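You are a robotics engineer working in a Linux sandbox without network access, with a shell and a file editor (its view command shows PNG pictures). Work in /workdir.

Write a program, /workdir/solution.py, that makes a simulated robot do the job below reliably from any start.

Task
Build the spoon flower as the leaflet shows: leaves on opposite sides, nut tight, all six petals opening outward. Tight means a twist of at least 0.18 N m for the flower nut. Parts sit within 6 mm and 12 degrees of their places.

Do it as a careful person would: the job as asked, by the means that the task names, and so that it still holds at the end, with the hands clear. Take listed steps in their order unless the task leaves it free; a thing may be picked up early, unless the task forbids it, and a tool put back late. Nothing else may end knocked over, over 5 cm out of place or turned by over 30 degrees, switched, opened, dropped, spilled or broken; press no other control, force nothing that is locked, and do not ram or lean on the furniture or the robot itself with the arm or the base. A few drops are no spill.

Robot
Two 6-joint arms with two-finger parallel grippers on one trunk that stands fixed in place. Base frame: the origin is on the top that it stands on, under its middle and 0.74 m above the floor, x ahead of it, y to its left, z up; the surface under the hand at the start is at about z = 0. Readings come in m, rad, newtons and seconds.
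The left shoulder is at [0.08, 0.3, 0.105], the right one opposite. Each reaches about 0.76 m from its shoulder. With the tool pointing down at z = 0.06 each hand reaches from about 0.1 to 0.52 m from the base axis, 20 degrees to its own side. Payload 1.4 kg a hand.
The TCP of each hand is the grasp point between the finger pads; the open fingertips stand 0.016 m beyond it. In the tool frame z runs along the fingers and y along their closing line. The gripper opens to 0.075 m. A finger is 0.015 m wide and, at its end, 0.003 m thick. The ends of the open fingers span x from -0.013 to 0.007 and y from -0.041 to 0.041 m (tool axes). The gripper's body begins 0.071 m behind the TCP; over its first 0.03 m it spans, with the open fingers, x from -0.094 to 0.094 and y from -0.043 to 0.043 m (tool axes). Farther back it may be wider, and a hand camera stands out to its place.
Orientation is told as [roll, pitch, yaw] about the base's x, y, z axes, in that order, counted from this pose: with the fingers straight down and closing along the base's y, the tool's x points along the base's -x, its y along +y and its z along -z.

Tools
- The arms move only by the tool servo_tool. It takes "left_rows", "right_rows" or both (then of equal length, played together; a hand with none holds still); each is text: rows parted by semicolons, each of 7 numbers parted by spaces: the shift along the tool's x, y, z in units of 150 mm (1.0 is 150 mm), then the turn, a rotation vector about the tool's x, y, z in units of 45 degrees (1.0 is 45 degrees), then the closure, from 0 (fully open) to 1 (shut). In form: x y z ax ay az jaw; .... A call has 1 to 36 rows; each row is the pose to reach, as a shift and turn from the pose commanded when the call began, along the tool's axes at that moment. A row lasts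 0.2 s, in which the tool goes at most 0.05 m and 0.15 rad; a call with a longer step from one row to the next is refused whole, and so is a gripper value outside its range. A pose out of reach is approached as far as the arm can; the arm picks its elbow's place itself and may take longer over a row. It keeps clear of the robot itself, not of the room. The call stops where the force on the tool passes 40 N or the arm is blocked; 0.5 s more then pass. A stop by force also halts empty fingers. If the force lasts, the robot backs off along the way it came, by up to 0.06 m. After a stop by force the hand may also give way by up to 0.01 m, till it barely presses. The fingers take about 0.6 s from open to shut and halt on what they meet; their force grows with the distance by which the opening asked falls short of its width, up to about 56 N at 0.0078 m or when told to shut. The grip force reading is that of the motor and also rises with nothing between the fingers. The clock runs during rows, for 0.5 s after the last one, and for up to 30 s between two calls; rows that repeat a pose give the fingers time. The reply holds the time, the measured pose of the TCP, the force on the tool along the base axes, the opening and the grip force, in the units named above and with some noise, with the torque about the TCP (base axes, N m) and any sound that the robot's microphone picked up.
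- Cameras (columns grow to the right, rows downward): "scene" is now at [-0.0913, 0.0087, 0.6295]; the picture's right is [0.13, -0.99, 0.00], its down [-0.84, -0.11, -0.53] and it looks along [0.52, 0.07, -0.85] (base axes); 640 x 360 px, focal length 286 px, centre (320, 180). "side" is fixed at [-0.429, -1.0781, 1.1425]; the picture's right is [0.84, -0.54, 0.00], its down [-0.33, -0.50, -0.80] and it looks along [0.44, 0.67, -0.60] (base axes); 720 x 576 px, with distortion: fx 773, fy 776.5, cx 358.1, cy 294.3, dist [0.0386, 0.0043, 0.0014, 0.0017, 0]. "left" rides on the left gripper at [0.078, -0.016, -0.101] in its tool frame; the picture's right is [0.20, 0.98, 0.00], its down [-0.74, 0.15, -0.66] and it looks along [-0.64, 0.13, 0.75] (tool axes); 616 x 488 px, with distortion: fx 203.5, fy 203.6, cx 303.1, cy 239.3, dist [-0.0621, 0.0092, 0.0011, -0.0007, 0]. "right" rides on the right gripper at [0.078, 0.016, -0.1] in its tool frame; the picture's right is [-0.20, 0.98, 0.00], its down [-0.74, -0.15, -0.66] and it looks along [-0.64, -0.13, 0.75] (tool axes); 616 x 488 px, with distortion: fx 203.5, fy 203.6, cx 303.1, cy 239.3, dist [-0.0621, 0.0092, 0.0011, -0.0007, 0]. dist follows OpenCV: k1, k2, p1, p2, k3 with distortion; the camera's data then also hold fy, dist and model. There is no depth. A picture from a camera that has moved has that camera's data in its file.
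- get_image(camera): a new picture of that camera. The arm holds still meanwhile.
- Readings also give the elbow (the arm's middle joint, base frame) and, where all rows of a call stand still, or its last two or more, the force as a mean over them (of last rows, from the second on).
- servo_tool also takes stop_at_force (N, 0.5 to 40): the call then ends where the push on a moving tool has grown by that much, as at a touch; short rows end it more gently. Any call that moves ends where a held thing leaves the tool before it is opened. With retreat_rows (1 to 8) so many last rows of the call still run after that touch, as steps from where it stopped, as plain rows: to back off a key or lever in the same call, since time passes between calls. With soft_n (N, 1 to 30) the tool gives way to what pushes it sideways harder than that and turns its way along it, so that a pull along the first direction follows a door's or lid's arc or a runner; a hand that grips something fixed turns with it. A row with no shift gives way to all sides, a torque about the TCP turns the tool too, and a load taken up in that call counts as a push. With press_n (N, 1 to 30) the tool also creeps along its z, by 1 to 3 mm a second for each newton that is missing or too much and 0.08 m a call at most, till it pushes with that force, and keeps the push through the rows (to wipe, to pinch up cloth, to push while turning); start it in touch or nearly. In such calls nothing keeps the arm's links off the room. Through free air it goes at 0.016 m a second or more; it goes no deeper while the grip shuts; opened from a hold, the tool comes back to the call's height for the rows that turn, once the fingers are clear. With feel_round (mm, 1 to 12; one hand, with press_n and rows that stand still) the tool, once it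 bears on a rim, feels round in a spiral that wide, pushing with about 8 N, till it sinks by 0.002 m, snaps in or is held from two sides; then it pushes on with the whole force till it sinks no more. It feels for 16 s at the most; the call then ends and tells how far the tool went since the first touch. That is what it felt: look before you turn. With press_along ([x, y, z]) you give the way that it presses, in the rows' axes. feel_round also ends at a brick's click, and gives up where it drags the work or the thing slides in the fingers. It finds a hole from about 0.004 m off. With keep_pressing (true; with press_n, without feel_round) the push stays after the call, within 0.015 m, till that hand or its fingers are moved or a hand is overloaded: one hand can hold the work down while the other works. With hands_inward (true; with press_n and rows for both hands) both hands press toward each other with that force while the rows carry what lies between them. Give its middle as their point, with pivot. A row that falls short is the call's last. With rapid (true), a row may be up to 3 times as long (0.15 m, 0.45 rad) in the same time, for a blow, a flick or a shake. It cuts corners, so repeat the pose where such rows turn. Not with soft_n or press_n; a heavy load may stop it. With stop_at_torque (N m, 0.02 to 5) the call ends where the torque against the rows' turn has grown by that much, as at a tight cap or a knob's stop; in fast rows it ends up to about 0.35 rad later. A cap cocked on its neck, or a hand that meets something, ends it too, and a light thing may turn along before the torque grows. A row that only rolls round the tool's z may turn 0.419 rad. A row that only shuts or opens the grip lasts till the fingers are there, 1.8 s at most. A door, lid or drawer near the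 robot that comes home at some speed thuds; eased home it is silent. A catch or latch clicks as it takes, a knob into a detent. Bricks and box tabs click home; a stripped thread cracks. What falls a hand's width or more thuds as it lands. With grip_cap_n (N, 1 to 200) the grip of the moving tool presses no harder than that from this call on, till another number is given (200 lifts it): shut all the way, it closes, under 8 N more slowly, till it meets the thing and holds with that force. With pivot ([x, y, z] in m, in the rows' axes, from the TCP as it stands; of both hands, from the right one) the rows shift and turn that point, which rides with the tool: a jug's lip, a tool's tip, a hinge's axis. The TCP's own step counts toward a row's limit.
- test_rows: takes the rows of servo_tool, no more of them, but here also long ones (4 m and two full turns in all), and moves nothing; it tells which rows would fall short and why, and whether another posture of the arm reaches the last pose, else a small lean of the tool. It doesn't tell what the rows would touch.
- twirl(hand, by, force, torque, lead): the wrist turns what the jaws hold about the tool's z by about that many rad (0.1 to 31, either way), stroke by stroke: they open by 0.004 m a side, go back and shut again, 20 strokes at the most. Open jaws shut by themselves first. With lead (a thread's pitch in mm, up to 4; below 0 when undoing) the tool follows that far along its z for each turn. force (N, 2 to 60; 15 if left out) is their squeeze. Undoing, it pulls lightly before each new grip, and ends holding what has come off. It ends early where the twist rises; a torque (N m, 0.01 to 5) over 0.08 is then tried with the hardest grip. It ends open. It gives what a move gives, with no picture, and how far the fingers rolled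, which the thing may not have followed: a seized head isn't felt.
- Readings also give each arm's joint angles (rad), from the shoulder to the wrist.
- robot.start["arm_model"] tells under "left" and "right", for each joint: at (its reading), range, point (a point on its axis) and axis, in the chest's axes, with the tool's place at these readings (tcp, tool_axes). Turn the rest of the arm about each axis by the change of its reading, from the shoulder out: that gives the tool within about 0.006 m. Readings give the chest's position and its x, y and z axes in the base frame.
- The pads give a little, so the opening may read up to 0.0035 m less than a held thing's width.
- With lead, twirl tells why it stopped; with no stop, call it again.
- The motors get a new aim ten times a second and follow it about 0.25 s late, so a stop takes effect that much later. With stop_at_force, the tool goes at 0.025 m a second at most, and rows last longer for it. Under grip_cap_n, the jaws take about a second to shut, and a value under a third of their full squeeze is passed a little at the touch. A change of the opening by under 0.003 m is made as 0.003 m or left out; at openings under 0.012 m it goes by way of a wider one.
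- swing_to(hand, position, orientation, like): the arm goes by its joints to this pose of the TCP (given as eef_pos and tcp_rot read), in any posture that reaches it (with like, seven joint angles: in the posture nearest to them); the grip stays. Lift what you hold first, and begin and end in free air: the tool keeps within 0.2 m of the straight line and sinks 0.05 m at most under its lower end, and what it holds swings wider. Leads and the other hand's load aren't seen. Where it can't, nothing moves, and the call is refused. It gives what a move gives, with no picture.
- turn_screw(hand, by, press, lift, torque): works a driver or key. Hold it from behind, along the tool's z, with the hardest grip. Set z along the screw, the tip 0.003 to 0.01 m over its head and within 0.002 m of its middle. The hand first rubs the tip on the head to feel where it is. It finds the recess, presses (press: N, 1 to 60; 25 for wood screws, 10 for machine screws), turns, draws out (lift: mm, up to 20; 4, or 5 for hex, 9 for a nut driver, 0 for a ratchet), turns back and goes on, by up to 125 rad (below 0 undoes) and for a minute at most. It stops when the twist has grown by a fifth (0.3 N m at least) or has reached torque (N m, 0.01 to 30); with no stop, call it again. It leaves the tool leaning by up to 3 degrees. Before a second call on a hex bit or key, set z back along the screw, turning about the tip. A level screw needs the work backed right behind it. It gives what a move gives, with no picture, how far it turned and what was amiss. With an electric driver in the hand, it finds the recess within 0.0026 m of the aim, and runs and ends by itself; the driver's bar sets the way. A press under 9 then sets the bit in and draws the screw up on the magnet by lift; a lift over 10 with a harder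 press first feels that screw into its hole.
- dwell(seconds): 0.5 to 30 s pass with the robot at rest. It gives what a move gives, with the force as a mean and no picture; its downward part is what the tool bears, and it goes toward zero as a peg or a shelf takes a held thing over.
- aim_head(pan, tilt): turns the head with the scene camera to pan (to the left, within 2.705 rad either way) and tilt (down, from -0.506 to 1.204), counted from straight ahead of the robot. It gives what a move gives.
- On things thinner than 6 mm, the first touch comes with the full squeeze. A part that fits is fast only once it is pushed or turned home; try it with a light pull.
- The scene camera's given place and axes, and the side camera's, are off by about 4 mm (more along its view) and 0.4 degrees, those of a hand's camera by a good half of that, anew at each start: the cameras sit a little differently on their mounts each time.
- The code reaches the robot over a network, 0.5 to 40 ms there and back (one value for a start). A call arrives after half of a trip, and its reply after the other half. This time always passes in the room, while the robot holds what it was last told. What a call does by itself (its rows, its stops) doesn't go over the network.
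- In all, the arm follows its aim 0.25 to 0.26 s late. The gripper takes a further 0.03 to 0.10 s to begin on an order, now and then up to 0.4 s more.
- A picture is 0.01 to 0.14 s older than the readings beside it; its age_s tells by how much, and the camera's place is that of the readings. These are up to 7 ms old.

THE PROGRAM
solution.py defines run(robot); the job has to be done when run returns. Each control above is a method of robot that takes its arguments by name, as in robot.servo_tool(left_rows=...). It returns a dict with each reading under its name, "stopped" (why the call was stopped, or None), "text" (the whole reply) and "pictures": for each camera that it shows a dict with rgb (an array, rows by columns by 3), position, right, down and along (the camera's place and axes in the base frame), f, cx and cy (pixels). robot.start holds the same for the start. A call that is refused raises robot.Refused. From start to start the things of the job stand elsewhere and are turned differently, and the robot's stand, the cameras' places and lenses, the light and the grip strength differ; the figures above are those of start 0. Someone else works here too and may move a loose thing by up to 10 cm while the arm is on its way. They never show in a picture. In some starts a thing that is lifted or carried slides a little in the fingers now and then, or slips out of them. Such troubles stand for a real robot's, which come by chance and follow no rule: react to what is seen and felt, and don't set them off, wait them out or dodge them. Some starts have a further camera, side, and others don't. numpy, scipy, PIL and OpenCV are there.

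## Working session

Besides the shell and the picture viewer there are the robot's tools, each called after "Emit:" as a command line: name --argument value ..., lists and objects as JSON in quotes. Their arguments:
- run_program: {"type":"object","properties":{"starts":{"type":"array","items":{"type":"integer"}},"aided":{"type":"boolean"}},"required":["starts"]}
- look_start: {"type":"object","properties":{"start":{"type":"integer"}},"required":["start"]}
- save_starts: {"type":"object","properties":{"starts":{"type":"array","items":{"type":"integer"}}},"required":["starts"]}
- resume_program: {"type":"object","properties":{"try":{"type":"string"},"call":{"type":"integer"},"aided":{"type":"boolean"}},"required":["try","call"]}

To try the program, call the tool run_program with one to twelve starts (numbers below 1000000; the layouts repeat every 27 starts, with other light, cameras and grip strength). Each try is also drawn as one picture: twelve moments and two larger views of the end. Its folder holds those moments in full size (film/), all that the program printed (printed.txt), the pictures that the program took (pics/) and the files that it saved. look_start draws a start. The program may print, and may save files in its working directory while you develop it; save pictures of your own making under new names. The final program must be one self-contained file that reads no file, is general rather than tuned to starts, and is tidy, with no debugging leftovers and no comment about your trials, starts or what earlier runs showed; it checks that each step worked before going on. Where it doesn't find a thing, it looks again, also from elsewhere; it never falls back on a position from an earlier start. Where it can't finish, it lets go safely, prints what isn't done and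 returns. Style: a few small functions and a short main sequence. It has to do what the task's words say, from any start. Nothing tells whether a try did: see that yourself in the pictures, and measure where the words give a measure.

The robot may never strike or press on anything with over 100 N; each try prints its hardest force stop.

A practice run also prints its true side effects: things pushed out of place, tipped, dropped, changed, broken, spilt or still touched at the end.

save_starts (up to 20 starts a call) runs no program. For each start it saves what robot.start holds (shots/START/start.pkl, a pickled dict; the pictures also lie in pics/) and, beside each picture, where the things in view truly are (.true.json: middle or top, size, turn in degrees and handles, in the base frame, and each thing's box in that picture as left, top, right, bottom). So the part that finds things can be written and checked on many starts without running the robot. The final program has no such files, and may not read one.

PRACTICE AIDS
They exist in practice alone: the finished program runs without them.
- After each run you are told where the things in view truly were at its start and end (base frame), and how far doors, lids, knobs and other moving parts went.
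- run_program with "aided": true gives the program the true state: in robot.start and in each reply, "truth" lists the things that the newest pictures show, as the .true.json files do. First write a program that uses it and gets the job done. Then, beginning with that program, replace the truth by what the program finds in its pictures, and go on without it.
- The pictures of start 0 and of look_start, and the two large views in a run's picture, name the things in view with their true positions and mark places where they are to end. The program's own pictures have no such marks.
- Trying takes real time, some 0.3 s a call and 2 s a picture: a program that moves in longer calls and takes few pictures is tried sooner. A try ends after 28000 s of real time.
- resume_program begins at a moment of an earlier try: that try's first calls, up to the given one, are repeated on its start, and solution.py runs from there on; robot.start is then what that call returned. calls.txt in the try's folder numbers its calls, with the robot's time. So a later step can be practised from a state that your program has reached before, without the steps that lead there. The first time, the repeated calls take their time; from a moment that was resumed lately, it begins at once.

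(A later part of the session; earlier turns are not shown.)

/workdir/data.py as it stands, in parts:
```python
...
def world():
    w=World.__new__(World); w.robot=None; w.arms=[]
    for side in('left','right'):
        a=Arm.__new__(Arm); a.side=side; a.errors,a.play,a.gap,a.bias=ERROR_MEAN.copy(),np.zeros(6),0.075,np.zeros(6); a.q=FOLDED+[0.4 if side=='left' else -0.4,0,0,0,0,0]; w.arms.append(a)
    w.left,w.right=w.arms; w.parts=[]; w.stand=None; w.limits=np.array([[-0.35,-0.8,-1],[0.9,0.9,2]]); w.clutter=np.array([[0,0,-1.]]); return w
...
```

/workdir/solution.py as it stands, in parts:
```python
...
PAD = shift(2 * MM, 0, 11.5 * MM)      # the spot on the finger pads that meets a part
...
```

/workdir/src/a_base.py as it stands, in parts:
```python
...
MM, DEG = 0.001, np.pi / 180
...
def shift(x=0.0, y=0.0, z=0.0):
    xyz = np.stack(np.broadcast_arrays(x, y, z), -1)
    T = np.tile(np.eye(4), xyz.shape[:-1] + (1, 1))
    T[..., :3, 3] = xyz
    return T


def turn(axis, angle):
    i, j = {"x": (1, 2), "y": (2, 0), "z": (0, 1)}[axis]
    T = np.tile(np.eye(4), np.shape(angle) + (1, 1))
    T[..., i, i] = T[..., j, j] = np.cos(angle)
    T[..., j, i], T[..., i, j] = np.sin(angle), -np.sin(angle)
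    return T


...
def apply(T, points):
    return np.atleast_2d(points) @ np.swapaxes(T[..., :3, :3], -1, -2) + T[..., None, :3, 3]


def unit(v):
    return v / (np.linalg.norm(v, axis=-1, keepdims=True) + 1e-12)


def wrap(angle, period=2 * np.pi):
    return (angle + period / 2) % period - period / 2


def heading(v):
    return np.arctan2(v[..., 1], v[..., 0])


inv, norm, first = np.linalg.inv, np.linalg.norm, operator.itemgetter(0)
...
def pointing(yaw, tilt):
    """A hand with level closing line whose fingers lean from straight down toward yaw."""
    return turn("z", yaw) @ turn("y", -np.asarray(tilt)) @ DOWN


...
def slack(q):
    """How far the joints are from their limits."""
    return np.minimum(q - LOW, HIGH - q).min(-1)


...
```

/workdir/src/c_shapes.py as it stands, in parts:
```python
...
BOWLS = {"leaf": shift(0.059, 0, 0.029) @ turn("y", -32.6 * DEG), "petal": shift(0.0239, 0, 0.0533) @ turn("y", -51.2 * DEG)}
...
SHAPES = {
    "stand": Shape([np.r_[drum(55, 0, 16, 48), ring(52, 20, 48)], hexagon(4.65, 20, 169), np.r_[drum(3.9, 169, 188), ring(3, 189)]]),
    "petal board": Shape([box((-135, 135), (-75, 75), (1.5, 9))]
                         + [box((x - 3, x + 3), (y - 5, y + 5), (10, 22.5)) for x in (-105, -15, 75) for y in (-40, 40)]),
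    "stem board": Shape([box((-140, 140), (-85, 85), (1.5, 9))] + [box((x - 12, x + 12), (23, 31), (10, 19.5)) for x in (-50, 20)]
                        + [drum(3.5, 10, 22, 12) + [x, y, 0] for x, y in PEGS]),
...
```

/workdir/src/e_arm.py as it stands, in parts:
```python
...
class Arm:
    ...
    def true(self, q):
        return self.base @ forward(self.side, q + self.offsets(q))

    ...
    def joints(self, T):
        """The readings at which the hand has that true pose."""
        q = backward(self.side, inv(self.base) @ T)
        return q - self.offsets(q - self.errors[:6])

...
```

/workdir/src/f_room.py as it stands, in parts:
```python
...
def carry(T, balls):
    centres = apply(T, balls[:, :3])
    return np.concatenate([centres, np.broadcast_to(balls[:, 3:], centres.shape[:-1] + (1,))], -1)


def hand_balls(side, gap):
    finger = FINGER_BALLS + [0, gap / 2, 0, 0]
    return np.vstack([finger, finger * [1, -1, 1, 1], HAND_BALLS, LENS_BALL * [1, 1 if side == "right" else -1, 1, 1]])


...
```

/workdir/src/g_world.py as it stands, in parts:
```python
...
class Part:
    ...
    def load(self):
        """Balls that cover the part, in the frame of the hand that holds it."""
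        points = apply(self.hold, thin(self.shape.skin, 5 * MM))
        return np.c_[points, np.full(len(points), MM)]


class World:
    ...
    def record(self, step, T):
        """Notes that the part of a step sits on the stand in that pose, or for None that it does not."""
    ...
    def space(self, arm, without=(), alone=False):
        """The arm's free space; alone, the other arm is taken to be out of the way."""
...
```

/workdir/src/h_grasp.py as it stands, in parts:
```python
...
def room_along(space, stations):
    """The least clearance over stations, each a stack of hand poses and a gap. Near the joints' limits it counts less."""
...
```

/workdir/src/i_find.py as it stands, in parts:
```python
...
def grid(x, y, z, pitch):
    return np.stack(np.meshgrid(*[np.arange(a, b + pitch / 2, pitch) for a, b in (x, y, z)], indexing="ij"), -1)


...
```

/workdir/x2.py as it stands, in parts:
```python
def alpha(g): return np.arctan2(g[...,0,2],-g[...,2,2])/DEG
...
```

```bash
cd /workdir; cat src/i_find.py src/j_survey.py; cat data.py core.py
```

```text
# ---------------------------------------------------------------- finding things in pictures

# Colours, as two channels less those of the bench.
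COLOURS = {"bench": (0, 0), "wood": (0.34, 0.75), "green": (-0.65, 0.15), "orange": (0.8, 0.95), "yellow": (0.35, 1.5),
           "steel": (-0.07, -0.22), "slate": (-0.15, -0.48)}
# Each kind of thing: its colour and the pitches in which it can lie.
KINDS = {"stand": ("slate", [0]), "stem board": ("wood", [0]), "petal board": ("wood", [0]),
         "holder": ("steel", [0, 180]), "petal": ("steel", [58, -130]), "leaf": ("green", [20, -160]),
         "sleeve": ("green", [0, 90]), "disc": ("orange", [0]), "nut": ("yellow", [0, 93, 180])}
# Turns that leave a part's outline much the same.
TWINS = {kind: [frame @ turn(axis, np.pi) @ inv(frame) for axis in "xyz"] for kind, frame in BOWLS.items()}
TWINS["holder"] = turn("z", np.array([15, 30, 45]) * DEG)
PITCH = 3 * MM


def grid(x, y, z, pitch):
    return np.stack(np.meshgrid(*[np.arange(a, b + pitch / 2, pitch) for a, b in (x, y, z)], indexing="ij"), -1)


def bench_tone(views, cells):
    """The tone in which these pictures mostly show the cells."""
    tone = np.vstack([sample(tones(view), view.project(cells))[view.shows(view.project(cells))] for view in views])
    usual = np.median(tone, 0)
    for share in 0.6, 0.4, 0.3, 0.2, 0.2:
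        usual = tone[np.argsort((abs(tone - usual) / [0.5, 0.1, 0.15]).max(1))[:int(len(tone) * share) + 1]].mean(0)
    return usual


def colours(tone):
    """The number of each pixel's colour."""
    label = norm(tone[:, :, None, 1:] - np.float32(list(COLOURS.values())), axis=-1).argmin(-1).astype(np.uint8)
    for ground, scale in (0, [0.3, 9, 9]), (1, [9, 9, 0.2]):    # steel mirrors the bench and the wood, but not quite
        odd = np.zeros(label.shape)
        for width in 9, 2, 1, 1:
            bare = np.float32((label == ground) & (odd < width))
            usual = cv2.blur(bare[..., None] * tone, (91, 91)) / (cv2.blur(bare, (91, 91))[..., None] + 1e-3)
            odd = norm((tone - usual) / np.float32(scale), axis=-1)
        label[(label == ground) & (odd > 1)] = list(COLOURS).index("steel")
    return label


def vote(view, cells, labels):
    """The label that the view sees at each cell, and how much its vote weighs."""
    pixels = view.project(cells)
    return sample(labels, pixels.round()), view.shows(pixels) / np.maximum(norm(cells - view.eye, axis=-1), 0.25) ** 3


class Votes:
    """For each small cell above the bench, the share of the cameras that see it in each colour."""

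    def __init__(self, views, end):
        self.cells = grid((-0.05, 0.7), (end - 0.9, end + 0.03), (0, 0.06), PITCH).astype(np.float32)
        self.share = np.zeros((len(COLOURS),) + self.cells.shape[:-1], np.float32)
        self.weight, self.views = np.full_like(self.share[0], 10), []
        cells = self.cells[30:180:3, 50:-10:3, 0]
        self.bench = {arm: bench_tone([view for view in views if view.arm is arm], cells) for arm in {v.arm for v in views}}
        for view in views:
            self.add(view)

    def add(self, view):
        self.views.append(view)
        view.colours = colours(tones(view) - self.bench[view.arm])
        for row, cells in enumerate(self.cells.reshape(len(self.cells), -1, 3)):
            seen, weight = (each.reshape(self.weight.shape[1:]) for each in vote(view, cells, view.colours))
            self.weight[row] += weight
            self.share[:, row] += (np.equal.outer(range(len(COLOURS)), seen) - self.share[:, row]) * (weight / self.weight[row])

    def at(self, colour, points):
        index = np.moveaxis((points - self.cells[0, 0, 0]) / PITCH, -1, 0)
        return ndimage.map_coordinates(self.share[list(COLOURS).index(colour)], index, order=1, mode="nearest")

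    def peaks(self, kind, count):
        """Places where the kind's colour stands out in a patch of about its size."""
        size = np.sort(np.ptp(SHAPES[kind].points, axis=0))[0 if kind == "stand" else 1] / PITCH / 3.5
        share = self.share[list(COLOURS).index(KINDS[kind][0])]
        patch = ndimage.gaussian_filter(share, (size, size, 1)) - ndimage.gaussian_filter(share, (2 * size, 2 * size, 1))
        top = patch.max(2)
        i, j = np.nonzero((top == ndimage.maximum_filter(top, int(2 * size) + 1)) & (top > 0.025))
        return self.cells[i, j, patch[i, j].argmax(1)][np.argsort(-top[i, j])[:count]].astype(float)

    def nearest(self, point):
        return sorted((v for v in self.views if v.shows(v.project(point))), key=lambda v: norm(v.eye - point))[:8]


@functools.cache
def probes(kind, pitch):
    """The pose of a thing that lies at the origin in that pitch, points just inside its outline and others just outside."""
    lying = np.eye(4) if kind in FIXTURES else resting(kind, pitch)
    skin = apply(lying, SHAPES[kind].skin)
    skin = skin[skin[:, 2] < (0.021 if kind == "stand" else 1)]
    width, seen = np.ptp(skin[:, 1]), skin[RNG.integers(len(skin), size=9000)]
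    step = unit(RNG.normal(size=seen.shape) * [1, 1, 0]) * RNG.uniform(6 * MM, 6 * MM + width / 5, (len(seen), 1))
    outside = cKDTree(skin[:, :2]).query((seen + step)[:, :2])[0] > 4 * MM
    return lying, seen[outside][:150], (seen + step)[outside][:150]


def guess(votes, kind, pitch, place, yaw):
    """The pose near that place and yaw that best suits the votes, and how well it does."""
    colour, (lying, inside, outside) = KINDS[kind][0], probes(kind, pitch)
    size = np.ptp(inside[:, :2], axis=0).max()
    tries = RNG.uniform(-1, 1, (300, 4)) * [size / 5, size / 5, 8 * MM, np.pi / 2] + [*place[:2], 5 * MM, yaw]
    for scale in 0.7, 0.4, 0.2, 0.1, 0:
        tries[:, 2] = tries[:, 2].clip(0, 11 * MM * (size < 0.1))
        T = shift(*tries[:, :3].T) @ turn("z", tries[:, 3])
        merit = (votes.at(colour, apply(T, inside)) - votes.at(colour, apply(T, outside))).mean(1)
        order = np.argsort(-merit)
        tries = tries[order[:20]].repeat(8, 0) + RNG.normal(0, scale, (160, 4)) * [size / 12, size / 12, 8 * MM, 0.4]
    return T[order[0]] @ lying, merit[order[0]]


def examine(votes, kind, place, earlier=(), rounds=1):
    """The part of that kind that best suits the pictures of that place. Its score is the share of its edges that they show."""
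    shape, (colour, pitches), views = SHAPES[kind], KINDS[kind], votes.nearest(place)

    def best_of(poses, reaches=(5, 4, 3, 2, 2, 1.5)):
        return best_fit(shape, poses, views, [8 * MM] * 3 + [10 * DEG] * 3, reaches, loose=1.2 * MM, colour=colour)

    guesses = [guess(votes, kind, pitch, place, yaw) for pitch in pitches for yaw in (0, np.pi)]
    guesses = [T for T, merit in guesses if merit > 0.15]
    if len(views) < 2 or not guesses:
        return Part(kind, shift(*place), 0)
    T, met = best_of(guesses, (10, 8, 6, 6, 4, 3, 2, 2, 1.5))
    for _ in range(rounds if met.mean() > 0.28 else 0):
        T, met = best_of([T, *earlier] + [T @ twin for twin in TWINS.get(kind, ())])
        jolts = RNG.normal(size=(3, 6)) * np.repeat([1.5 * MM, 5 * DEG], 3)
        T, met = best_of([T] + [T @ shift(*shape.middle) @ twist(jolt) @ shift(*-shape.middle) for jolt in jolts])
    return Part(kind, T, met.mean())


def clutter(views, things, end):
    """Points on all else that stands on the bench: columns as high as most cameras see something unknown."""
    cells = grid((0.13, 0.73), (end - 0.9, end - 0.04), (0, 0.28), 2 * PITCH).astype(np.float32)
    known = np.vstack([apply(thing.T, thing.shape.skin) for thing in things])
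    against, votes = np.zeros((2,) + cells.shape[:-1], np.float32)
    for view in views:
        printed = norm(np.gradient(tones(view)[..., 0]), axis=0) > 0.04
        unknown = cv2.morphologyEx(np.uint8(printed | (view.colours > 0)), cv2.MORPH_CLOSE, np.ones((13, 13)))
        covered = np.zeros_like(unknown)
        for thing in things:
            for solid in thing.shape.solids:
                pixels = view.project(apply(thing.T, solid.points))
                cv2.fillConvexPoly(covered, cv2.convexHull(pixels.astype(np.int32)), 1)
        seen, weight = vote(view, cells, unknown & ~cv2.dilate(covered, np.ones((7, 7))))
        against, votes = against + weight * (1 - seen), votes + weight
    filled = np.minimum.accumulate(against <= 0.3 * votes, -1)
    filled &= filled[..., 2:3] & (cKDTree(known[:, :2]).query(cells[..., :1, :2])[0] > 0.01)
    return cells[filled & ~ndimage.binary_erosion(filled)].astype(float)
# ---------------------------------------------------------------- looking over the bench

def bench_end(view):
    """The y of the bench's left end."""
    cells = grid((-0.05, 0.5), (-0.2, 1.1), (0, 0), 4 * MM)[:, :, 0]
    pixels = view.project(cells)
    tone, shown = sample(tones(view), pixels), view.shows(pixels)
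    usual = np.median(tone[shown & (abs(cells) < 0.2).all(-1)], 0)
    bare = shown & (abs(tone - usual) < [0.55, 0.1, 0.15]).all(-1)
    label = cv2.connectedComponents(bare.astype(np.uint8))[1]
    bare &= np.bincount(label.ravel())[label] > 400
    return cells[0, np.flatnonzero(bare.sum(0) > 8)[-1], 1]


def wake(world):
    """Lifts both hands and finds the bench's end."""
    for arm in world.arms:
        arm.travel([FOLDED + [arm.q[0], 0, 0, 0, 0, 0]])
    world.robot.aim_head(pan=0.4, tilt=1.05)
    world.end = bench_end(world.look())
    world.limits[1, 1] = world.end + 0.045


def outlooks(arm, points, distances, rises):
    """Random hand poses in reach, and their cameras, that look down on one of the points from those distances and slopes."""
    def draw(low, high):
        return RNG.uniform(low, high, 30000)

    camera = (shift(*RNG.choice(points, 30000).T) @ turn("z", draw(-np.pi, np.pi)) @ turn("y", np.arccos(-draw(*rises)))
              @ shift(z=-np.exp(draw(*np.log(distances)))) @ turn("z", draw(-np.pi, np.pi))
              @ turn("x", draw(-0.3, 0.7)) @ turn("y", draw(-0.7, 0.7)))
    camera = camera[slack(arm.joints(camera @ inv(arm.mount()))) > 0.12]
    return camera @ inv(arm.mount()), camera


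def in_sight(arm, cameras, targets, margin):
    """Which targets lie in the picture of each camera pose, by that margin beside the arm's own hand."""
    P = apply(inv(cameras), targets)
    shown = (abs(P[..., :2]) + 2 * margin < [1.3, 1.05] * P[..., 2:]).all(-1)
    for solid in hand_solids(arm.gap):
        shown[shown] = ~solid.hides(arm.mount()[:3, 3], apply(arm.mount(), P[shown]), margin)
    return shown


def lookouts(world, arm, targets, count, covered):
    """Hand poses that show the targets from near by, above all those that are little covered so far."""
    hand, camera = outlooks(arm, targets, (0.2, 0.42), (0.7, 1))
    q, eye = arm.joints(hand), camera[:, :3, 3]
    good = np.flatnonzero((camera[:, 2, 2] < -0.55) & (abs(eye[:, 2] - 0.27) < 0.09) & (hand[:, 2, 3] > 0.16))[:2500]
    good = good[world.space(arm).clearance(q[good], arm.gap) > 15 * MM]
    q, hand, eye = q[good], hand[good], eye[good, None]
    worth = in_sight(arm, camera[good], targets, 5 * MM) * eye[..., 2] / np.maximum(norm(targets - eye, axis=-1), 0.28) ** 5
    chosen = []
    for _ in range(count if len(good) else 0):
        best = np.log(20 + covered + worth).sum(1).argmax()
        chosen.append(best)
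        covered += worth[best]
        worth[norm(eye - eye[best], axis=(1, 2)) < 0.08] *= 0.2
    return hand[sorted(chosen, key=lambda i: q[i, 5])]


def tour(world):
    """Pictures of the work place by both hands' cameras. The hands keep above all that may stand there."""
    targets = grid((0.02, 0.62), (world.end - 0.76, world.end), (0, 0), 0.05).reshape(-1, 3)
    for arm in world.arms:
        world.park(arm)
    top = world.stand.shape.points[:, 2].max() + 6 * MM
    world.clutter = np.vstack([world.clutter, grid((0.26, 0.54), (-0.8, 1), (top, top), 0.01).reshape(-1, 3),
                               grid((0.54, 0.8), (-0.8, 1), (0.2, 0.28), 0.01).reshape(-1, 3)])
    views, covered = [], np.zeros(len(targets))
    for arm, count in (world.right, 10), (world.left, 14):
        for T in lookouts(world, arm, targets, count, covered):
            with contextlib.suppress(Failed):
                world.move(arm, T)
                views.append(world.look(arm))
        world.park(arm)
    return views


def viewpoint(space, point, eyes, rises, size):
    """The hand pose from which the camera adds most to what these eyes tell of a thing of that size at the point.
    It looks down at a slope between the rises. Returns the doubt that is left and the pose."""
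    def told(eye):
        ray = unit(point - eye)
        return (np.eye(3) - ray[:, :, None] * ray[:, None]) / np.maximum(norm(point - eye, axis=1), 0.1 + size)[:, None, None] ** 2

    arm = space.arm
    hand, camera = outlooks(arm, [point], (0.09 + size, 0.5), rises)
    good = in_sight(arm, camera, point, 20 * MM)[:, 0]
    hand, eye = hand[good], camera[good, :3, 3]
    doubt = np.trace(inv(told(np.reshape(eyes, (-1, 3))).sum(0) + told(eye) + 5 * np.eye(3)), axis1=1, axis2=2)
    for some in np.array_split(np.argsort(doubt), 1 + len(doubt) // 100):
        sight = point + unit(eye[some] - point)[:, None] * np.arange(size, 0.09 + size, 2 * MM)[:, None]
        some = some[space.tree.query(sight)[0].min(1) > 3 * MM]
        for i in some[space.clearance(arm.joints(hand[some]), arm.gap) > 10 * MM]:
            if apart(np.c_[np.linspace(point, eye[i], 60), np.zeros(60)], space.other) > 3 * MM:
                return doubt[i], hand[i]
    return np.inf, None


def look_closer(world, point, count, rises, size, used=()):
    """Near pictures of a point from different sides, and from others than those already used."""
    views = []
    for _ in range(count):
        eyes = [view.eye for view in [*used, *views]]
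        doubt, T, arm = min(((*viewpoint(world.space(arm, alone=True), point, eyes, rises, size), arm) for arm in world.arms),
                            key=first)
        with contextlib.suppress(Failed):
            if T is not None:
                world.move(arm, T)
                if apart(np.c_[np.linspace(point, (T @ arm.mount())[:3, 3], 30), np.full(30, size)], world.space(arm).other) < 0:
                    world.park(world.other(arm))
                views.append(world.look(arm))
    return views


def find_fixtures(world, views):
    """Finds the stand and the boards, and by them the errors of the arms."""
    votes, things = Votes(views, world.end), []
    for kind in FIXTURES:
        places = [p for p in votes.peaks(kind, 8) if all(norm((p - thing.middle)[:2]) > 0.1 for thing in things)]
        T, merit = max((guess(votes, kind, 0, p, 0) for p in places), key=lambda each: each[1], default=(None, 0))
        if merit < 0.15:
            raise Failed(f"the {kind} is not in sight")
        things.append(Part(kind, T))
    calibrate(world.arms, views, things, (50, 40, 30, 24, 18, 12, 8, 6, 4, 3, 2, 2))
    for board in things[1:]:
        ways = [board.T, board.T @ turn("z", np.pi)]
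        board.T = max(ways, key=lambda T: sum(evidence(board.shape, T, view, 2)[2].sum() for view in views))
    return things


def find_parts(world, votes, kind, count, earlier):
    """Adds the parts of a kind to the world; doubtful ones are looked at again from near by."""
    def is_new(part):
        alike = [apply(p.T, p.shape.skin) for p in world.parts if p.kind == "stand" or KINDS[p.kind][0] == KINDS[kind][0]]
        skin = apply(part.T, part.shape.skin)
        return (cKDTree(np.vstack(alike)).query(skin)[0] < 4 * MM).mean() < 0.35 and -6 * MM < skin[:, 2].min() < 0.03

    places = votes.peaks(kind, 2 * count + 6)
    guesses = [examine(votes, kind, p, [T for T in earlier if norm(apply(T, SHAPES[kind].middle) - p) < 0.025]) for p in places]
    for part in sorted(guesses, key=lambda each: -each.score):
        if len(world.loose(kind)) < count and part.score > 0.3 and is_new(part):
            if part.score < 0.66:
                for view in look_closer(world, part.middle, 2, (0.55, 1), 0.04):
                    votes.add(view)
                part = examine(votes, kind, part.middle, [part.T], 2)
            if part.score > 0.4 and is_new(part):
                world.parts.append(part)


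def flats(stand, views):
    """How far the stem's flats are turned in the stand's frame, by the steps in tone across the stem."""
    turns, cells = np.arange(-30, 30) * DEG, grid((0, 0), (-7 * MM, 7 * MM), (0.135, 0.166), 0.1 * MM)[0]
    merit = np.zeros(len(turns))
    for view in views:
        eye = apply(inv(stand), view.eye)[0]
        strip = sample(tones(view), view.project(apply(stand @ turn("z", heading(eye)), cells)))
        step = np.sqrt(np.median(norm(np.gradient(ndimage.uniform_filter1d(strip, 30, 1), axis=0), axis=-1), 1))
        step -= ndimage.gaussian_filter1d(step, 8)
        angles = wrap(turns - heading(eye), np.pi / 3)[:, None] + np.array([-90, -30, 30, 90]) * DEG
        corners = np.sin(angles) / (1 / (4.65 * MM) - np.cos(angles) / norm(eye[:2]))
        alone = np.minimum(np.diff(corners, prepend=-1), np.diff(corners, append=1)).clip(max=MM) / (2 * MM) + 0.5
        shifts = np.linspace(-MM, MM, 21)[:, None, None]
        merit += (alone * np.interp(corners + shifts, cells[:, 0, 1], step)).sum(-1).max(0)
    return turns[merit.argmax()]


def by_leaves(stand, votes):
    """How far the stand is turned in its frame, by where the pictures show its leaves."""
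    turns, skin = np.arange(-180, 180, 2) * DEG, stand.shape.skin
    blades = skin[(norm(skin[:, :2], axis=1) > 0.035) & (abs(skin[:, 2] - 0.1) < 0.055)][::20]
    points = apply(stand.T @ turn("z", turns), blades)
    seen = [vote(view, points, view.colours) for view in votes.views]
    return turns[sum(weight * (label == list(COLOURS).index("green")) for label, weight in seen).sum(1).argmax()]


def survey(world):
    """Looks over the bench and finds the stand, the loose parts and all that is in the way."""
    stand, views = world.stand, tour(world)
    things = find_fixtures(world, views)
    votes = Votes(views, world.end)
    stand.T = shift(*things[0].T[:2, 3]) @ turn("z", heading(stand.T[:3, 0]))
    if LEAF in world.built:
        stand.T = stand.T @ turn("z", by_leaves(stand, votes))
    earlier, world.parts = world.parts, [stand] + things[1:]
    world.clutter = clutter(views, world.parts, world.end)
    world.limits[0, 2] = 0.045          # till the loose parts are known, the hands keep above them
    kinds = [STEPS[step][0] for step in world.to_do()]
    for kind in "holder", "petal", "leaf", "sleeve", "disc", "nut":
        if kind in kinds:
            find_parts(world, votes, kind, kinds.count(kind), [part.T for part in earlier if part.kind == kind])
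    near = look_closer(world, apply(stand.T, [0, 0, 0.16])[0], 4, (0.1, 0.6), 0.035 if HOLDER in world.built else 0.012)
    world.limits[0, 2] = -1
    calibrate(world.arms, votes.views + near, world.parts, (12, 10, 8, 6, 4, 3, 2, 2, 1.5))
    yaw = heading(stand.T[:3, 0])
    if LEAF not in world.built:
        yaw = wrap(yaw + flats(stand.T, near) + np.pi / 2, np.pi / 3) - np.pi / 2
    stand.T = shift(*stand.T[:3, 3]) @ turn("z", yaw)
    world.clutter = clutter(views, world.parts, world.end)
"""offline replay of survey records"""
from core import *
import pickle,glob,os,time
NAME={'stem sleeve':'sleeve','spoon leaf':'leaf','petal holder':'holder','centre disc':'disc','flower nut':'nut','spoon petal':'petal'}
def truth_pose(t):
    k=NAME[t['name']]; return k,shift(*t['centre'])@turn('z',t['yaw']*DEG)@turn('y',t['tilt']*DEG)@shift(*-SHAPES[k].middle)
def world():
    w=World.__new__(World); w.robot=None; w.arms=[]
    for side in('left','right'):
        a=Arm.__new__(Arm); a.side=side; a.errors,a.play,a.gap,a.bias=ERROR_MEAN.copy(),np.zeros(6),0.075,np.zeros(6); a.q=FOLDED+[0.4 if side=='left' else -0.4,0,0,0,0,0]; w.arms.append(a)
    w.left,w.right=w.arms; w.parts=[]; w.stand=None; w.limits=np.array([[-0.35,-0.8,-1],[0.9,0.9,2]]); w.clutter=np.array([[0,0,-1.]]); return w
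def load(s,cal=True):
    f=sorted(glob.glob(f'/workdir/runs/*_start{s}/survey.pkl'))[-1]; rec,truth,end=pickle.load(open(f,'rb')); w=world(); w.end=end; w.limits[1,1]=end+0.045; V=[]
    for p,a,b in rec:
        arm=None
        if a: arm=getattr(w,a[0]); arm.play,arm.gap=a[1:]
        V.append(View(dict(p,rgb=cv2.imdecode(p['rgb'],1)),arm,b))
    w.scene=V.pop(0); w.ages=[p.get('age_s') for p,a,b in rec[1:]]
    return w,V,truth
def kind(t): return NAME.get(t['name'],t['name'].replace(' parts','').replace('flower ',''))
def calibrated(s):
    """cached: views calibrated on stand and boards"""
    w,V,truth=load(s); f=f'/tmp/cal{s}.pkl'
    if not os.path.exists(f):
        FLAT=np.array([0.03,0.03,1e-4,1e-4,1e-4,0.2]); Q=Votes(V,w.end); things=[]
        for k in('stand','stem board','petal board'):
            G=[guess(Q,k,0,p,0) for p in Q.peaks(k) if all(norm((p-t.middle)[:2])>0.1 for t in things)]; T,m=max(G,key=lambda g:g[1]); T[2,3]=0
            p=Part(k,T); p.spread=FLAT; things.append(p)
        calibrate(w.arms,V,things,(50,40,30,24,18,12,8,6,4,3,2,2,1.5))
        pickle.dump(([a.errors for a in w.arms],[v.noise for v in V],[(p.kind,p.T) for p in things]),open(f,'wb'))
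    E,N,P=pickle.load(open(f,'rb'))
    for a,e in zip(w.arms,E): a.errors=e
    for v,n in zip(V,N): v.noise=n; v.place()
    w.parts=[Part(*p) for p in P]; w.stand=w.parts[0]
    return w,V,truth
def ortho(V,P,far=0.5):
    S=[]
    for v in V:
        px=v.project(P); im=sample(v.rgb,px).astype(np.float16); im[~v.shows(px)|(norm(P-v.eye,axis=-1)>far)]=np.nan; S.append(im)
    S=np.sort(np.array(S),0); n=(S[...,:1]==S[...,:1]).sum(0); return np.nan_to_num(np.take_along_axis(S,(n//2)[None].clip(max=len(S)-1),0)[0])[...,::-1].astype(np.uint8)
def run(folder,state='survey0',upto=999):
    """world (from a state dump) and views of a run folder"""
    folder=glob.glob(f'/workdir/runs/{folder}*')[0] if not os.path.isdir(f'/workdir/runs/{folder}') else f'/workdir/runs/{folder}'
    w=world(); V=[]; w.built=[]; S=None
    if os.path.exists(f'{folder}/{state}.pkl'):
        S=pickle.load(open(f'{folder}/{state}.pkl','rb')); w.end=S['end']; w.limits[1,1]=w.end+0.045; w.clutter=S['clutter']; w.built=S['built']; w.truth=S['truth']
        w.parts=[Part(k,T,s) for k,T,s,*_ in S['parts']]; w.stand=w.parts[0]
        for a,e in zip(w.arms,S['errors']): a.errors=e
    for n in range(upto):
        f=f'{folder}/view{n}.pkl'
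        if not os.path.exists(f): break
        V.append(view(w,f,S is None)); V[-1].n=n
    return w,V
def view(w,f,own=False):
    p,a,b,e=pickle.load(open(f,'rb'))[:4]; arm=None
    if a:
        arm=getattr(w,a[0]); arm.play,arm.gap=a[1:]
        if own: arm.errors=e
    return View(dict(p,rgb=cv2.imdecode(p['rgb'],1)),arm,b)
import glob
for _f in sorted(glob.glob('/workdir/src/*.py')): exec(compile(open(_f).read(),_f,'exec'))
np.set_printoptions(precision=2,suppress=True,linewidth=200)
```

```bash
cd /workdir; cat truth.py | head -30; cat > t3.py <<'E'
from data import *
import sys
# kinematic slack for petal insertion by alpha and socket heading relative to arm
w=world(); arm=w.left
al=np.arange(-130,131,10)
for r in (0.26,0.32,0.40):
    print('r',r,'  alpha(+ = fingers point outward)'); print('     '+' '.join(f'{a:4d}' for a in al))
    for rel in range(0,181,15):
        seat=shift(0.06+r,0.3)@turn('z',rel*DEG)@shift(0.0205,0,0.1555); row=[]
        for a in al:
            s=[]
            for yaw,t in (0,a),(180,-a):
                g=shift(0.0213,0,0.0501)@pointing(yaw*DEG,t*DEG)@inv(PAD)
                s.append(min(slack(arm.joints(shift(z=z)@seat@g)) for z in (0,0.02))/DEG)
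            row.append(f'{max(s):3.0f}'+'ab'[int(s[1]>s[0])] if max(s)>-10 else '    ')
        print(f'{rel:4d}',' '.join(row))
E
OMP_NUM_THREADS=1 python3 t3.py
```

```text
import json,glob,sys
def things(s):
    T={}
    for f in sorted(glob.glob(f'/workdir/shots/{s}/pics/*.true.json')):
        for t in json.load(open(f))['things']:
            T[(t['name'],tuple(t['centre']))]=t
    return sorted(T.values(),key=lambda t:t['name'])
if __name__=='__main__':
  for s in sys.argv[1:]:
    print('--',s)
    for t in things(s):
        print('  %-13s'%t['name'],t['centre'],'yaw',t['yaw'],'tilt',t['tilt'],{k:v for k,v in t.items() if k not in('name','centre','yaw','tilt','box','size','foot_top_z')} or '')
r 0.26   alpha(+ = fingers point outward)
     -130 -120 -110 -100  -90  -80  -70  -60  -50  -40  -30  -20  -10    0   10   20   30   40   50   60   70   80   90  100  110  120  130
   0                                                                        -6a   6a  19a  31a  43a  48a  37a  26a  16a   5a  -4a          
  15                                                                        -7a   6a  18a  29a  41a  49a  38a  27a  16a   6a  -3a          
  30                                                                        -7a   4a  15a  25a  36a  48a  41a  30a  18a   7a               
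  45                                                                        -8a   1a  10a  18a  26a  36a  28a  18a  13a -10a               
  60                                                                        -7b  -1b   3b   8a  12a  15a  17a   8b                         
  75                                                                       -10b  -7b  -5b  -4b  -4b  -6b                                   
  90                                                                                                                                       
 105                                                                                                                                       
 120                                               -9a  -8b  -9b                                                                           
 135                                -4a   2b   4b   3b   0b  -4b  -8b                                                                      
 150                       1b  11b  23b  23b  18b  13b   7b   1b  -7b                                                                      
 165                  1b  12b  21b  30b  37b  28b  20b  12b   3b  -5b                                                                      
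 180                       0b  12b  22b  33b  32b  23b  13b   4b  -5b                                                                      
r 0.32   alpha(+ = fingers point outward)
     -130 -120 -110 -100  -90  -80  -70  -60  -50  -40  -30  -20  -10    0   10   20   30   40   50   60   70   80   90  100  110  120  130
   0                                                                              3a  19a  34a  48a  54a  42a  31a  21a  12a   2a          
  15                                                                              3a  18a  32a  46a  55a  43a  32a  22a  13a  -2a          
  30                                                                              1a  15a  28a  41a  54a  47a  36a  25a  16a               
  45                                                                             -2a   9a  20a  31a  40a  31a  24a  20a   2a               
  60                                                                        -8b  -0b   6b  13b  16b  23a  20a  10a   3a                    
  75                                                                             -7b  -4b  -1b  -0b  -0b  -4b                              
  90                                                                                                                                       
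 105                                                                                                                                       
 120                                -6a  -2a  -1a  -2a  -3a  -6a -10a                                                                      
 135                      -0b   9b  20b  20b  15b  10a   5a  -0a  -7a                                                                      
 150                  7b  18b  23b  32b  40b  30b  20b  11b   2b  -7b                                                                      
 165            -5b   4b  16b  27b  38b  48b  38b  27b  16b   5b  -6b                                                                      
 180            -5b   5b  15b  25b  35b  46b  40b  29b  18b   6b  -5b                                                                      
r 0.4   alpha(+ = fingers point outward)
     -130 -120 -110 -100  -90  -80  -70  -60  -50  -40  -30  -20  -10    0   10   20   30   40   50   60   70   80   90  100  110  120  130
   0                                                                                  12a  32a  50a  67a  54a  43a  33a  24a  -1a          
  15                                                                                  11a  31a  48a  65a  56a  44a  35a  23a  -3a          
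  30                                                                                   7a  26a  42a  56a  51a  47a  39a  19a  -9a          
  45                                                                                  -0a  17a  32a  42a  35a  29a  26a  10a               
  60                                                                             -6b   4b   9b  15a  26a  22a  14a   9a                    
  75                                                                                  -9b  -4b  -1b   1b   1b  -6b                         
  90                                                                                                                                       
 105                                                                                                                                       
 120                            6a  10a   9a   6a   2a  -3a  -8a                                                                           
 135                      11b  16b  24b  33b  22b  13b   3a   1a  -8a                                                                      
 150                 14b  29b  34b  40b  47b  37b  24b  12b  -1b                                                                           
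 165            -5b  13b  22b  33b  44b  56b  45b  31b  17b   2b                                                                           
 180             3b  11b  20b  31b  42b  54b  48b  33b  19b   4b                                                                           
```

```bash
cd /workdir; ls shots/0 shots/0/pics; python3 - <<'E'
import json,glob,pickle
for s in range(27):
    for f in glob.glob(f'/workdir/shots/{s}/pics/*scene*.true.json'):
        t=json.load(open(f))
        print(s,type(t),[ (k) for k in (t.keys() if isinstance(t,dict) else [x['name'] for x in t])][:20]) if s==0 else None
E
```

```text
shots/0:
pics
start.pkl

shots/0/pics:
000_left.json
000_left.png
000_left.true.json
000_right.json
000_right.png
000_right.true.json
000_scene.json
000_scene.png
000_scene.true.json
000_side.json
000_side.png
000_side.true.json
0 <class 'dict'> ['time_s', 'things']
```

```bash
cd /workdir; cat > t3.py <<'E'
"""which petal grasp families can reach which sockets"""
from data import *
import sys
def about(spot,closing,width,angles=range(0,360,8)):
    y=unit(np.array(closing,float)); z=unit(np.cross(y,[0.3,0.2,0.9])); out=[]
    for s in (1,-1):
        F=shift(*np.array(spot)*MM); F[:3,:3]=np.c_[np.cross(s*y,z),s*y,z]
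        out+=[F@turn('y',a*DEG)@inv(PAD) for a in angles]
    return out
B=BOWLS['petal']; bp=lambda x,y,z:apply(B,np.array([x,y,z])*MM)[0]/MM; bd=lambda *v:B[:3,:3]@np.array(v)
fam={}
fam['A']=(about((21.3,0,50.1),(0,1,0),36),36,0)
for p in (20,35): fam[f'psi{p}']=(sum([about(bp(-4,0,0),bd(np.sin(s*p*DEG),np.cos(p*DEG),0),0) for s in(1,-1)],[]),36+p/4,0)
fam['roll20']=(sum([about(bp(-4,0,0),bd(0,np.cos(20*DEG),np.sin(s*20*DEG)),0) for s in(1,-1)],[]),36,0)
fam['Bmid']=(about(bp(0,0,-3.5),bd(0,0,1),7),7,0)
fam['Btip']=(about(bp(12,0,-3),bd(0,0,1),7),7,0)
fam['C']=(about((0,0,17),(1,0,0),2),2.2,7)
fam['D']=(about((0,0,19),(0,1,0),6),6,5)
G={}
for k,(poses,wd,up) in fam.items():
    poses=np.array(poses); balls=carry(poses,hand_balls('left',(wd+4)*MM))
    poses=poses[(cKDTree(SHAPES['petal'].skin).query(balls[...,:3])[0]-balls[...,3]).min(1)>0.5*MM]; G[k]=poses
print({k:len(v) for k,v in G.items()})
for x,y in [(0.31,0.3),(0.35,0.1),(0.38,0.42),(0.31,0.2)][int(sys.argv[1])::2]:
    w=world(); w.built={}; w.stand=Part('stand',shift(x,y)@turn('z',-np.pi/2)); w.parts=[w.stand]; w.end=y+0.305; w.limits[1,1]=w.end+0.045
    w.clutter=grid((x+0.18,x+0.18),(y-0.25,y+0.25),(0,0.1),0.01).reshape(-1,3)
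    for step in range(8): w.record(step,shift(z=-7*MM*(step==NUT))@w.seat(step)@turn('z',-6*DEG*(step==HOLDER)))
    print((x,y))
    for step in range(8,14):
        seat=w.seat(step); rel=wrap(heading(seat[:3,0])-heading(np.array([x-.06,y-.3])))/DEG; row=[]
        for second in 0,1:
            for k in range(8,14): w.record(k,w.seat(k) if second and k!=step else None)
            sp=w.space(w.left,alone=True); row.append('|')
            for k,(_,wd,up) in fam.items():
                P=seat@G[k]; low=shift(z=up*MM)@P; gap=(wd+5)*MM
                r=room_along(sp,[(low,gap),(shift(z=0.025)@P,wd*MM),(low@shift(z=-0.012),gap),(low@shift(z=-0.035),gap)])
                row.append(f'{k} {r.max()/MM:4.1f}/{(r>1.5*MM).sum():<2d}' if r.max()>-0.5 else f'{k}  --    ')
        print(f'{rel:5.0f}',*row)
E
OMP_NUM_THREADS=1 python3 t3.py 0 > /tmp/a0 & OMP_NUM_THREADS=1 python3 t3.py 1 >/tmp/a1; wait; cat /tmp/a0 /tmp/a1
```

```text
{'A': 90, 'psi20': 180, 'psi35': 145, 'roll20': 180, 'Bmid': 75, 'Btip': 76, 'C': 46, 'D': 61}
(0.31, 0.3)
  -96 | A  --     psi20  --     psi35  4.8/10 roll20  --     Bmid  8.9/4  Btip  9.7/3  C  --     D  --     | A  --     psi20  --     psi35 -1.1/0  roll20  --     Bmid  8.9/4  Btip  9.7/3  C  --     D  --    
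   24 | A 17.4/8  psi20 14.4/15 psi35 11.6/12 roll20 16.2/14 Bmid  --     Btip  --     C  --     D -3.4/0  | A  2.2/5  psi20 -0.7/0  psi35 -1.8/0  roll20  1.4/0  Bmid  --     Btip  --     C  --     D -15.1/0 
  144 | A  --     psi20  8.8/6  psi35 11.8/5  roll20  1.3/0  Bmid 10.6/10 Btip  9.9/7  C  --     D  0.8/0  | A  --     psi20 -0.7/0  psi35 -2.8/0  roll20  1.3/0  Bmid 10.6/7  Btip  9.9/7  C  --     D  0.8/0 
  -36 | A 13.3/9  psi20 11.6/15 psi35 10.3/11 roll20 15.8/9  Bmid  --     Btip  --     C  --     D -3.4/0  | A  2.2/5  psi20 -0.7/0  psi35 -1.8/0  roll20  1.6/1  Bmid  --     Btip  --     C  --     D -15.0/0 
   84 | A  --     psi20  --     psi35  3.8/10 roll20  1.8/1  Bmid  7.0/4  Btip  6.6/4  C  --     D  --     | A  --     psi20  --     psi35 -1.0/0  roll20  1.3/0  Bmid  7.0/3  Btip  6.6/4  C  --     D  --    
 -156 | A  3.7/4  psi20 11.6/7  psi35 10.0/4  roll20  6.9/7  Bmid  7.8/9  Btip  6.8/6  C  --     D  --     | A  3.0/4  psi20 -0.8/0  psi35 -2.7/0  roll20  3.2/3  Bmid  7.8/8  Btip  6.8/6  C  --     D  --    
(0.38, 0.42)
 -117 | A  --     psi20  7.8/17 psi35 17.1/14 roll20  --     Bmid 18.9/10 Btip 18.2/10 C  --     D  --     | A  --     psi20 -0.5/0  psi35 -0.2/0  roll20  --     Bmid 18.5/7  Btip 18.2/9  C  --     D  --    
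    3 | A 21.0/10 psi20 17.0/16 psi35 13.9/12 roll20 17.6/15 Bmid  --     Btip  --     C  --     D -3.4/0  | A  2.2/5  psi20 -0.7/0  psi35 -1.8/0  roll20  1.4/0  Bmid  --     Btip  --     C  --     D -8.3/0 
  123 | A  --     psi20 11.9/15 psi35 17.4/11 roll20  5.2/5  Bmid 18.2/11 Btip 18.4/11 C  --     D  0.8/0  | A  --     psi20 -0.3/0  psi35 -1.9/0  roll20  3.7/3  Bmid 18.2/8  Btip 18.4/9  C  --     D  0.8/0 
  -57 | A  9.4/10 psi20 10.5/14 psi35  7.9/16 roll20 16.8/9  Bmid  5.5/5  Btip  5.3/5  C  --     D -2.9/0  | A  2.1/4  psi20 -0.7/0  psi35 -1.7/0  roll20  2.1/1  Bmid  4.5/2  Btip  5.0/3  C  --     D -6.6/0 
   63 | A  4.5/8  psi20  8.6/12 psi35  6.3/15 roll20 15.9/9  Bmid  7.6/6  Btip  7.8/6  C  --     D -3.4/0  | A  2.1/2  psi20 -0.5/0  psi35 -1.0/0  roll20  2.1/1  Bmid  6.6/2  Btip  6.6/4  C  --     D -6.6/0 
 -177 | A 17.9/9  psi20 17.3/16 psi35 11.7/15 roll20 17.6/19 Bmid 10.3/17 Btip  9.2/16 C  --     D  --     | A  3.1/9  psi20 -0.3/0  psi35 -1.3/0  roll20  3.8/13 Bmid 10.3/13 Btip  9.2/16 C  --     D  --    
{'A': 90, 'psi20': 180, 'psi35': 145, 'roll20': 180, 'Bmid': 75, 'Btip': 76, 'C': 46, 'D': 61}
(0.35, 0.1)
  -61 | A  5.6/6  psi20  8.9/11 psi35  6.7/15 roll20 16.7/8  Bmid  8.1/6  Btip  7.9/6  C  --     D -3.4/0  | A  2.1/3  psi20 -0.7/0  psi35 -1.4/0  roll20  1.9/1  Bmid  7.7/2  Btip  6.7/4  C  --     D -10.3/0 
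   59 | A  8.3/9  psi20  8.8/15 psi35  7.4/15 roll20 16.9/9  Bmid  6.1/6  Btip  6.4/5  C  --     D -3.0/0  | A  2.1/3  psi20 -0.7/0  psi35 -1.8/0  roll20  1.9/1  Bmid  5.9/2  Btip  5.8/3  C  --     D -5.3/0 
  179 | A 14.6/5  psi20 17.2/12 psi35 11.6/10 roll20 14.5/15 Bmid 10.7/18 Btip  9.6/16 C  --     D  --     | A  2.8/5  psi20 -0.7/0  psi35 -1.5/0  roll20  3.6/7  Bmid 10.7/13 Btip  9.6/16 C  --     D  --    
   -1 | A 21.0/10 psi20 16.8/15 psi35 13.7/12 roll20 17.5/13 Bmid  --     Btip  --     C  --     D -3.5/0  | A  2.2/5  psi20 -0.6/0  psi35 -1.8/0  roll20  1.2/0  Bmid  --     Btip  --     C  --     D -8.3/0 
  119 | A  --     psi20 10.0/16 psi35 17.4/10 roll20  2.4/3  Bmid 18.5/7  Btip 19.3/7  C  --     D  0.6/0  | A  --     psi20 -0.3/0  psi35 -0.6/0  roll20  2.2/1  Bmid 18.5/7  Btip 19.3/7  C  --     D  0.6/0 
 -121 | A  --     psi20 11.3/16 psi35 14.0/6  roll20  4.7/4  Bmid 12.4/6  Btip 12.7/6  C  --     D  0.7/0  | A  --     psi20 -0.2/0  psi35 -1.3/0  roll20  3.7/3  Bmid 12.4/4  Btip 12.7/4  C  --     D  0.7/0 
(0.31, 0.2)
  -74 | A  --     psi20  --     psi35  4.3/11 roll20  6.7/9  Bmid  7.1/6  Btip  5.8/5  C  --     D  --     | A  --     psi20  --     psi35 -2.0/0  roll20  1.7/1  Bmid  7.1/3  Btip  5.8/4  C  --     D  --    
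   46 | A 11.1/7  psi20 10.8/16 psi35  8.5/13 roll20 16.9/9  Bmid  --     Btip  --     C -1.3/0  D -3.4/0  | A  2.1/5  psi20 -0.7/0  psi35 -1.8/0  roll20  2.2/1  Bmid  --     Btip  --     C -3.8/0  D -6.6/0 
  166 | A 10.5/4  psi20 10.6/5  psi35  7.0/4  roll20 12.1/13 Bmid  7.3/10 Btip  6.3/9  C  --     D  --     | A  2.8/4  psi20 -0.7/0  psi35 -3.3/0  roll20  3.6/6  Bmid  7.3/9  Btip  6.3/9  C  --     D  --    
  -14 | A 17.4/10 psi20 15.2/15 psi35 12.2/13 roll20 16.9/15 Bmid  --     Btip  --     C  --     D -3.5/0  | A  2.2/6  psi20 -0.6/0  psi35 -1.8/0  roll20  1.3/0  Bmid  --     Btip  --     C  --     D -15.0/0 
  106 | A  --     psi20  0.6/0  psi35  7.4/13 roll20  --     Bmid 15.1/7  Btip 14.5/7  C  --     D  --     | A  --     psi20 -1.6/0  psi35 -0.6/0  roll20  --     Bmid 13.1/5  Btip 14.5/7  C  --     D  --    
 -134 | A  --     psi20  8.1/12 psi35 12.7/6  roll20  --     Bmid 12.6/14 Btip 12.8/13 C -1.1/0  D  0.7/0  | A  --     psi20 -0.3/0  psi35 -2.7/0  roll20  --     Bmid 12.6/8  Btip 12.8/8  C -2.9/0  D  0.7/0 
```

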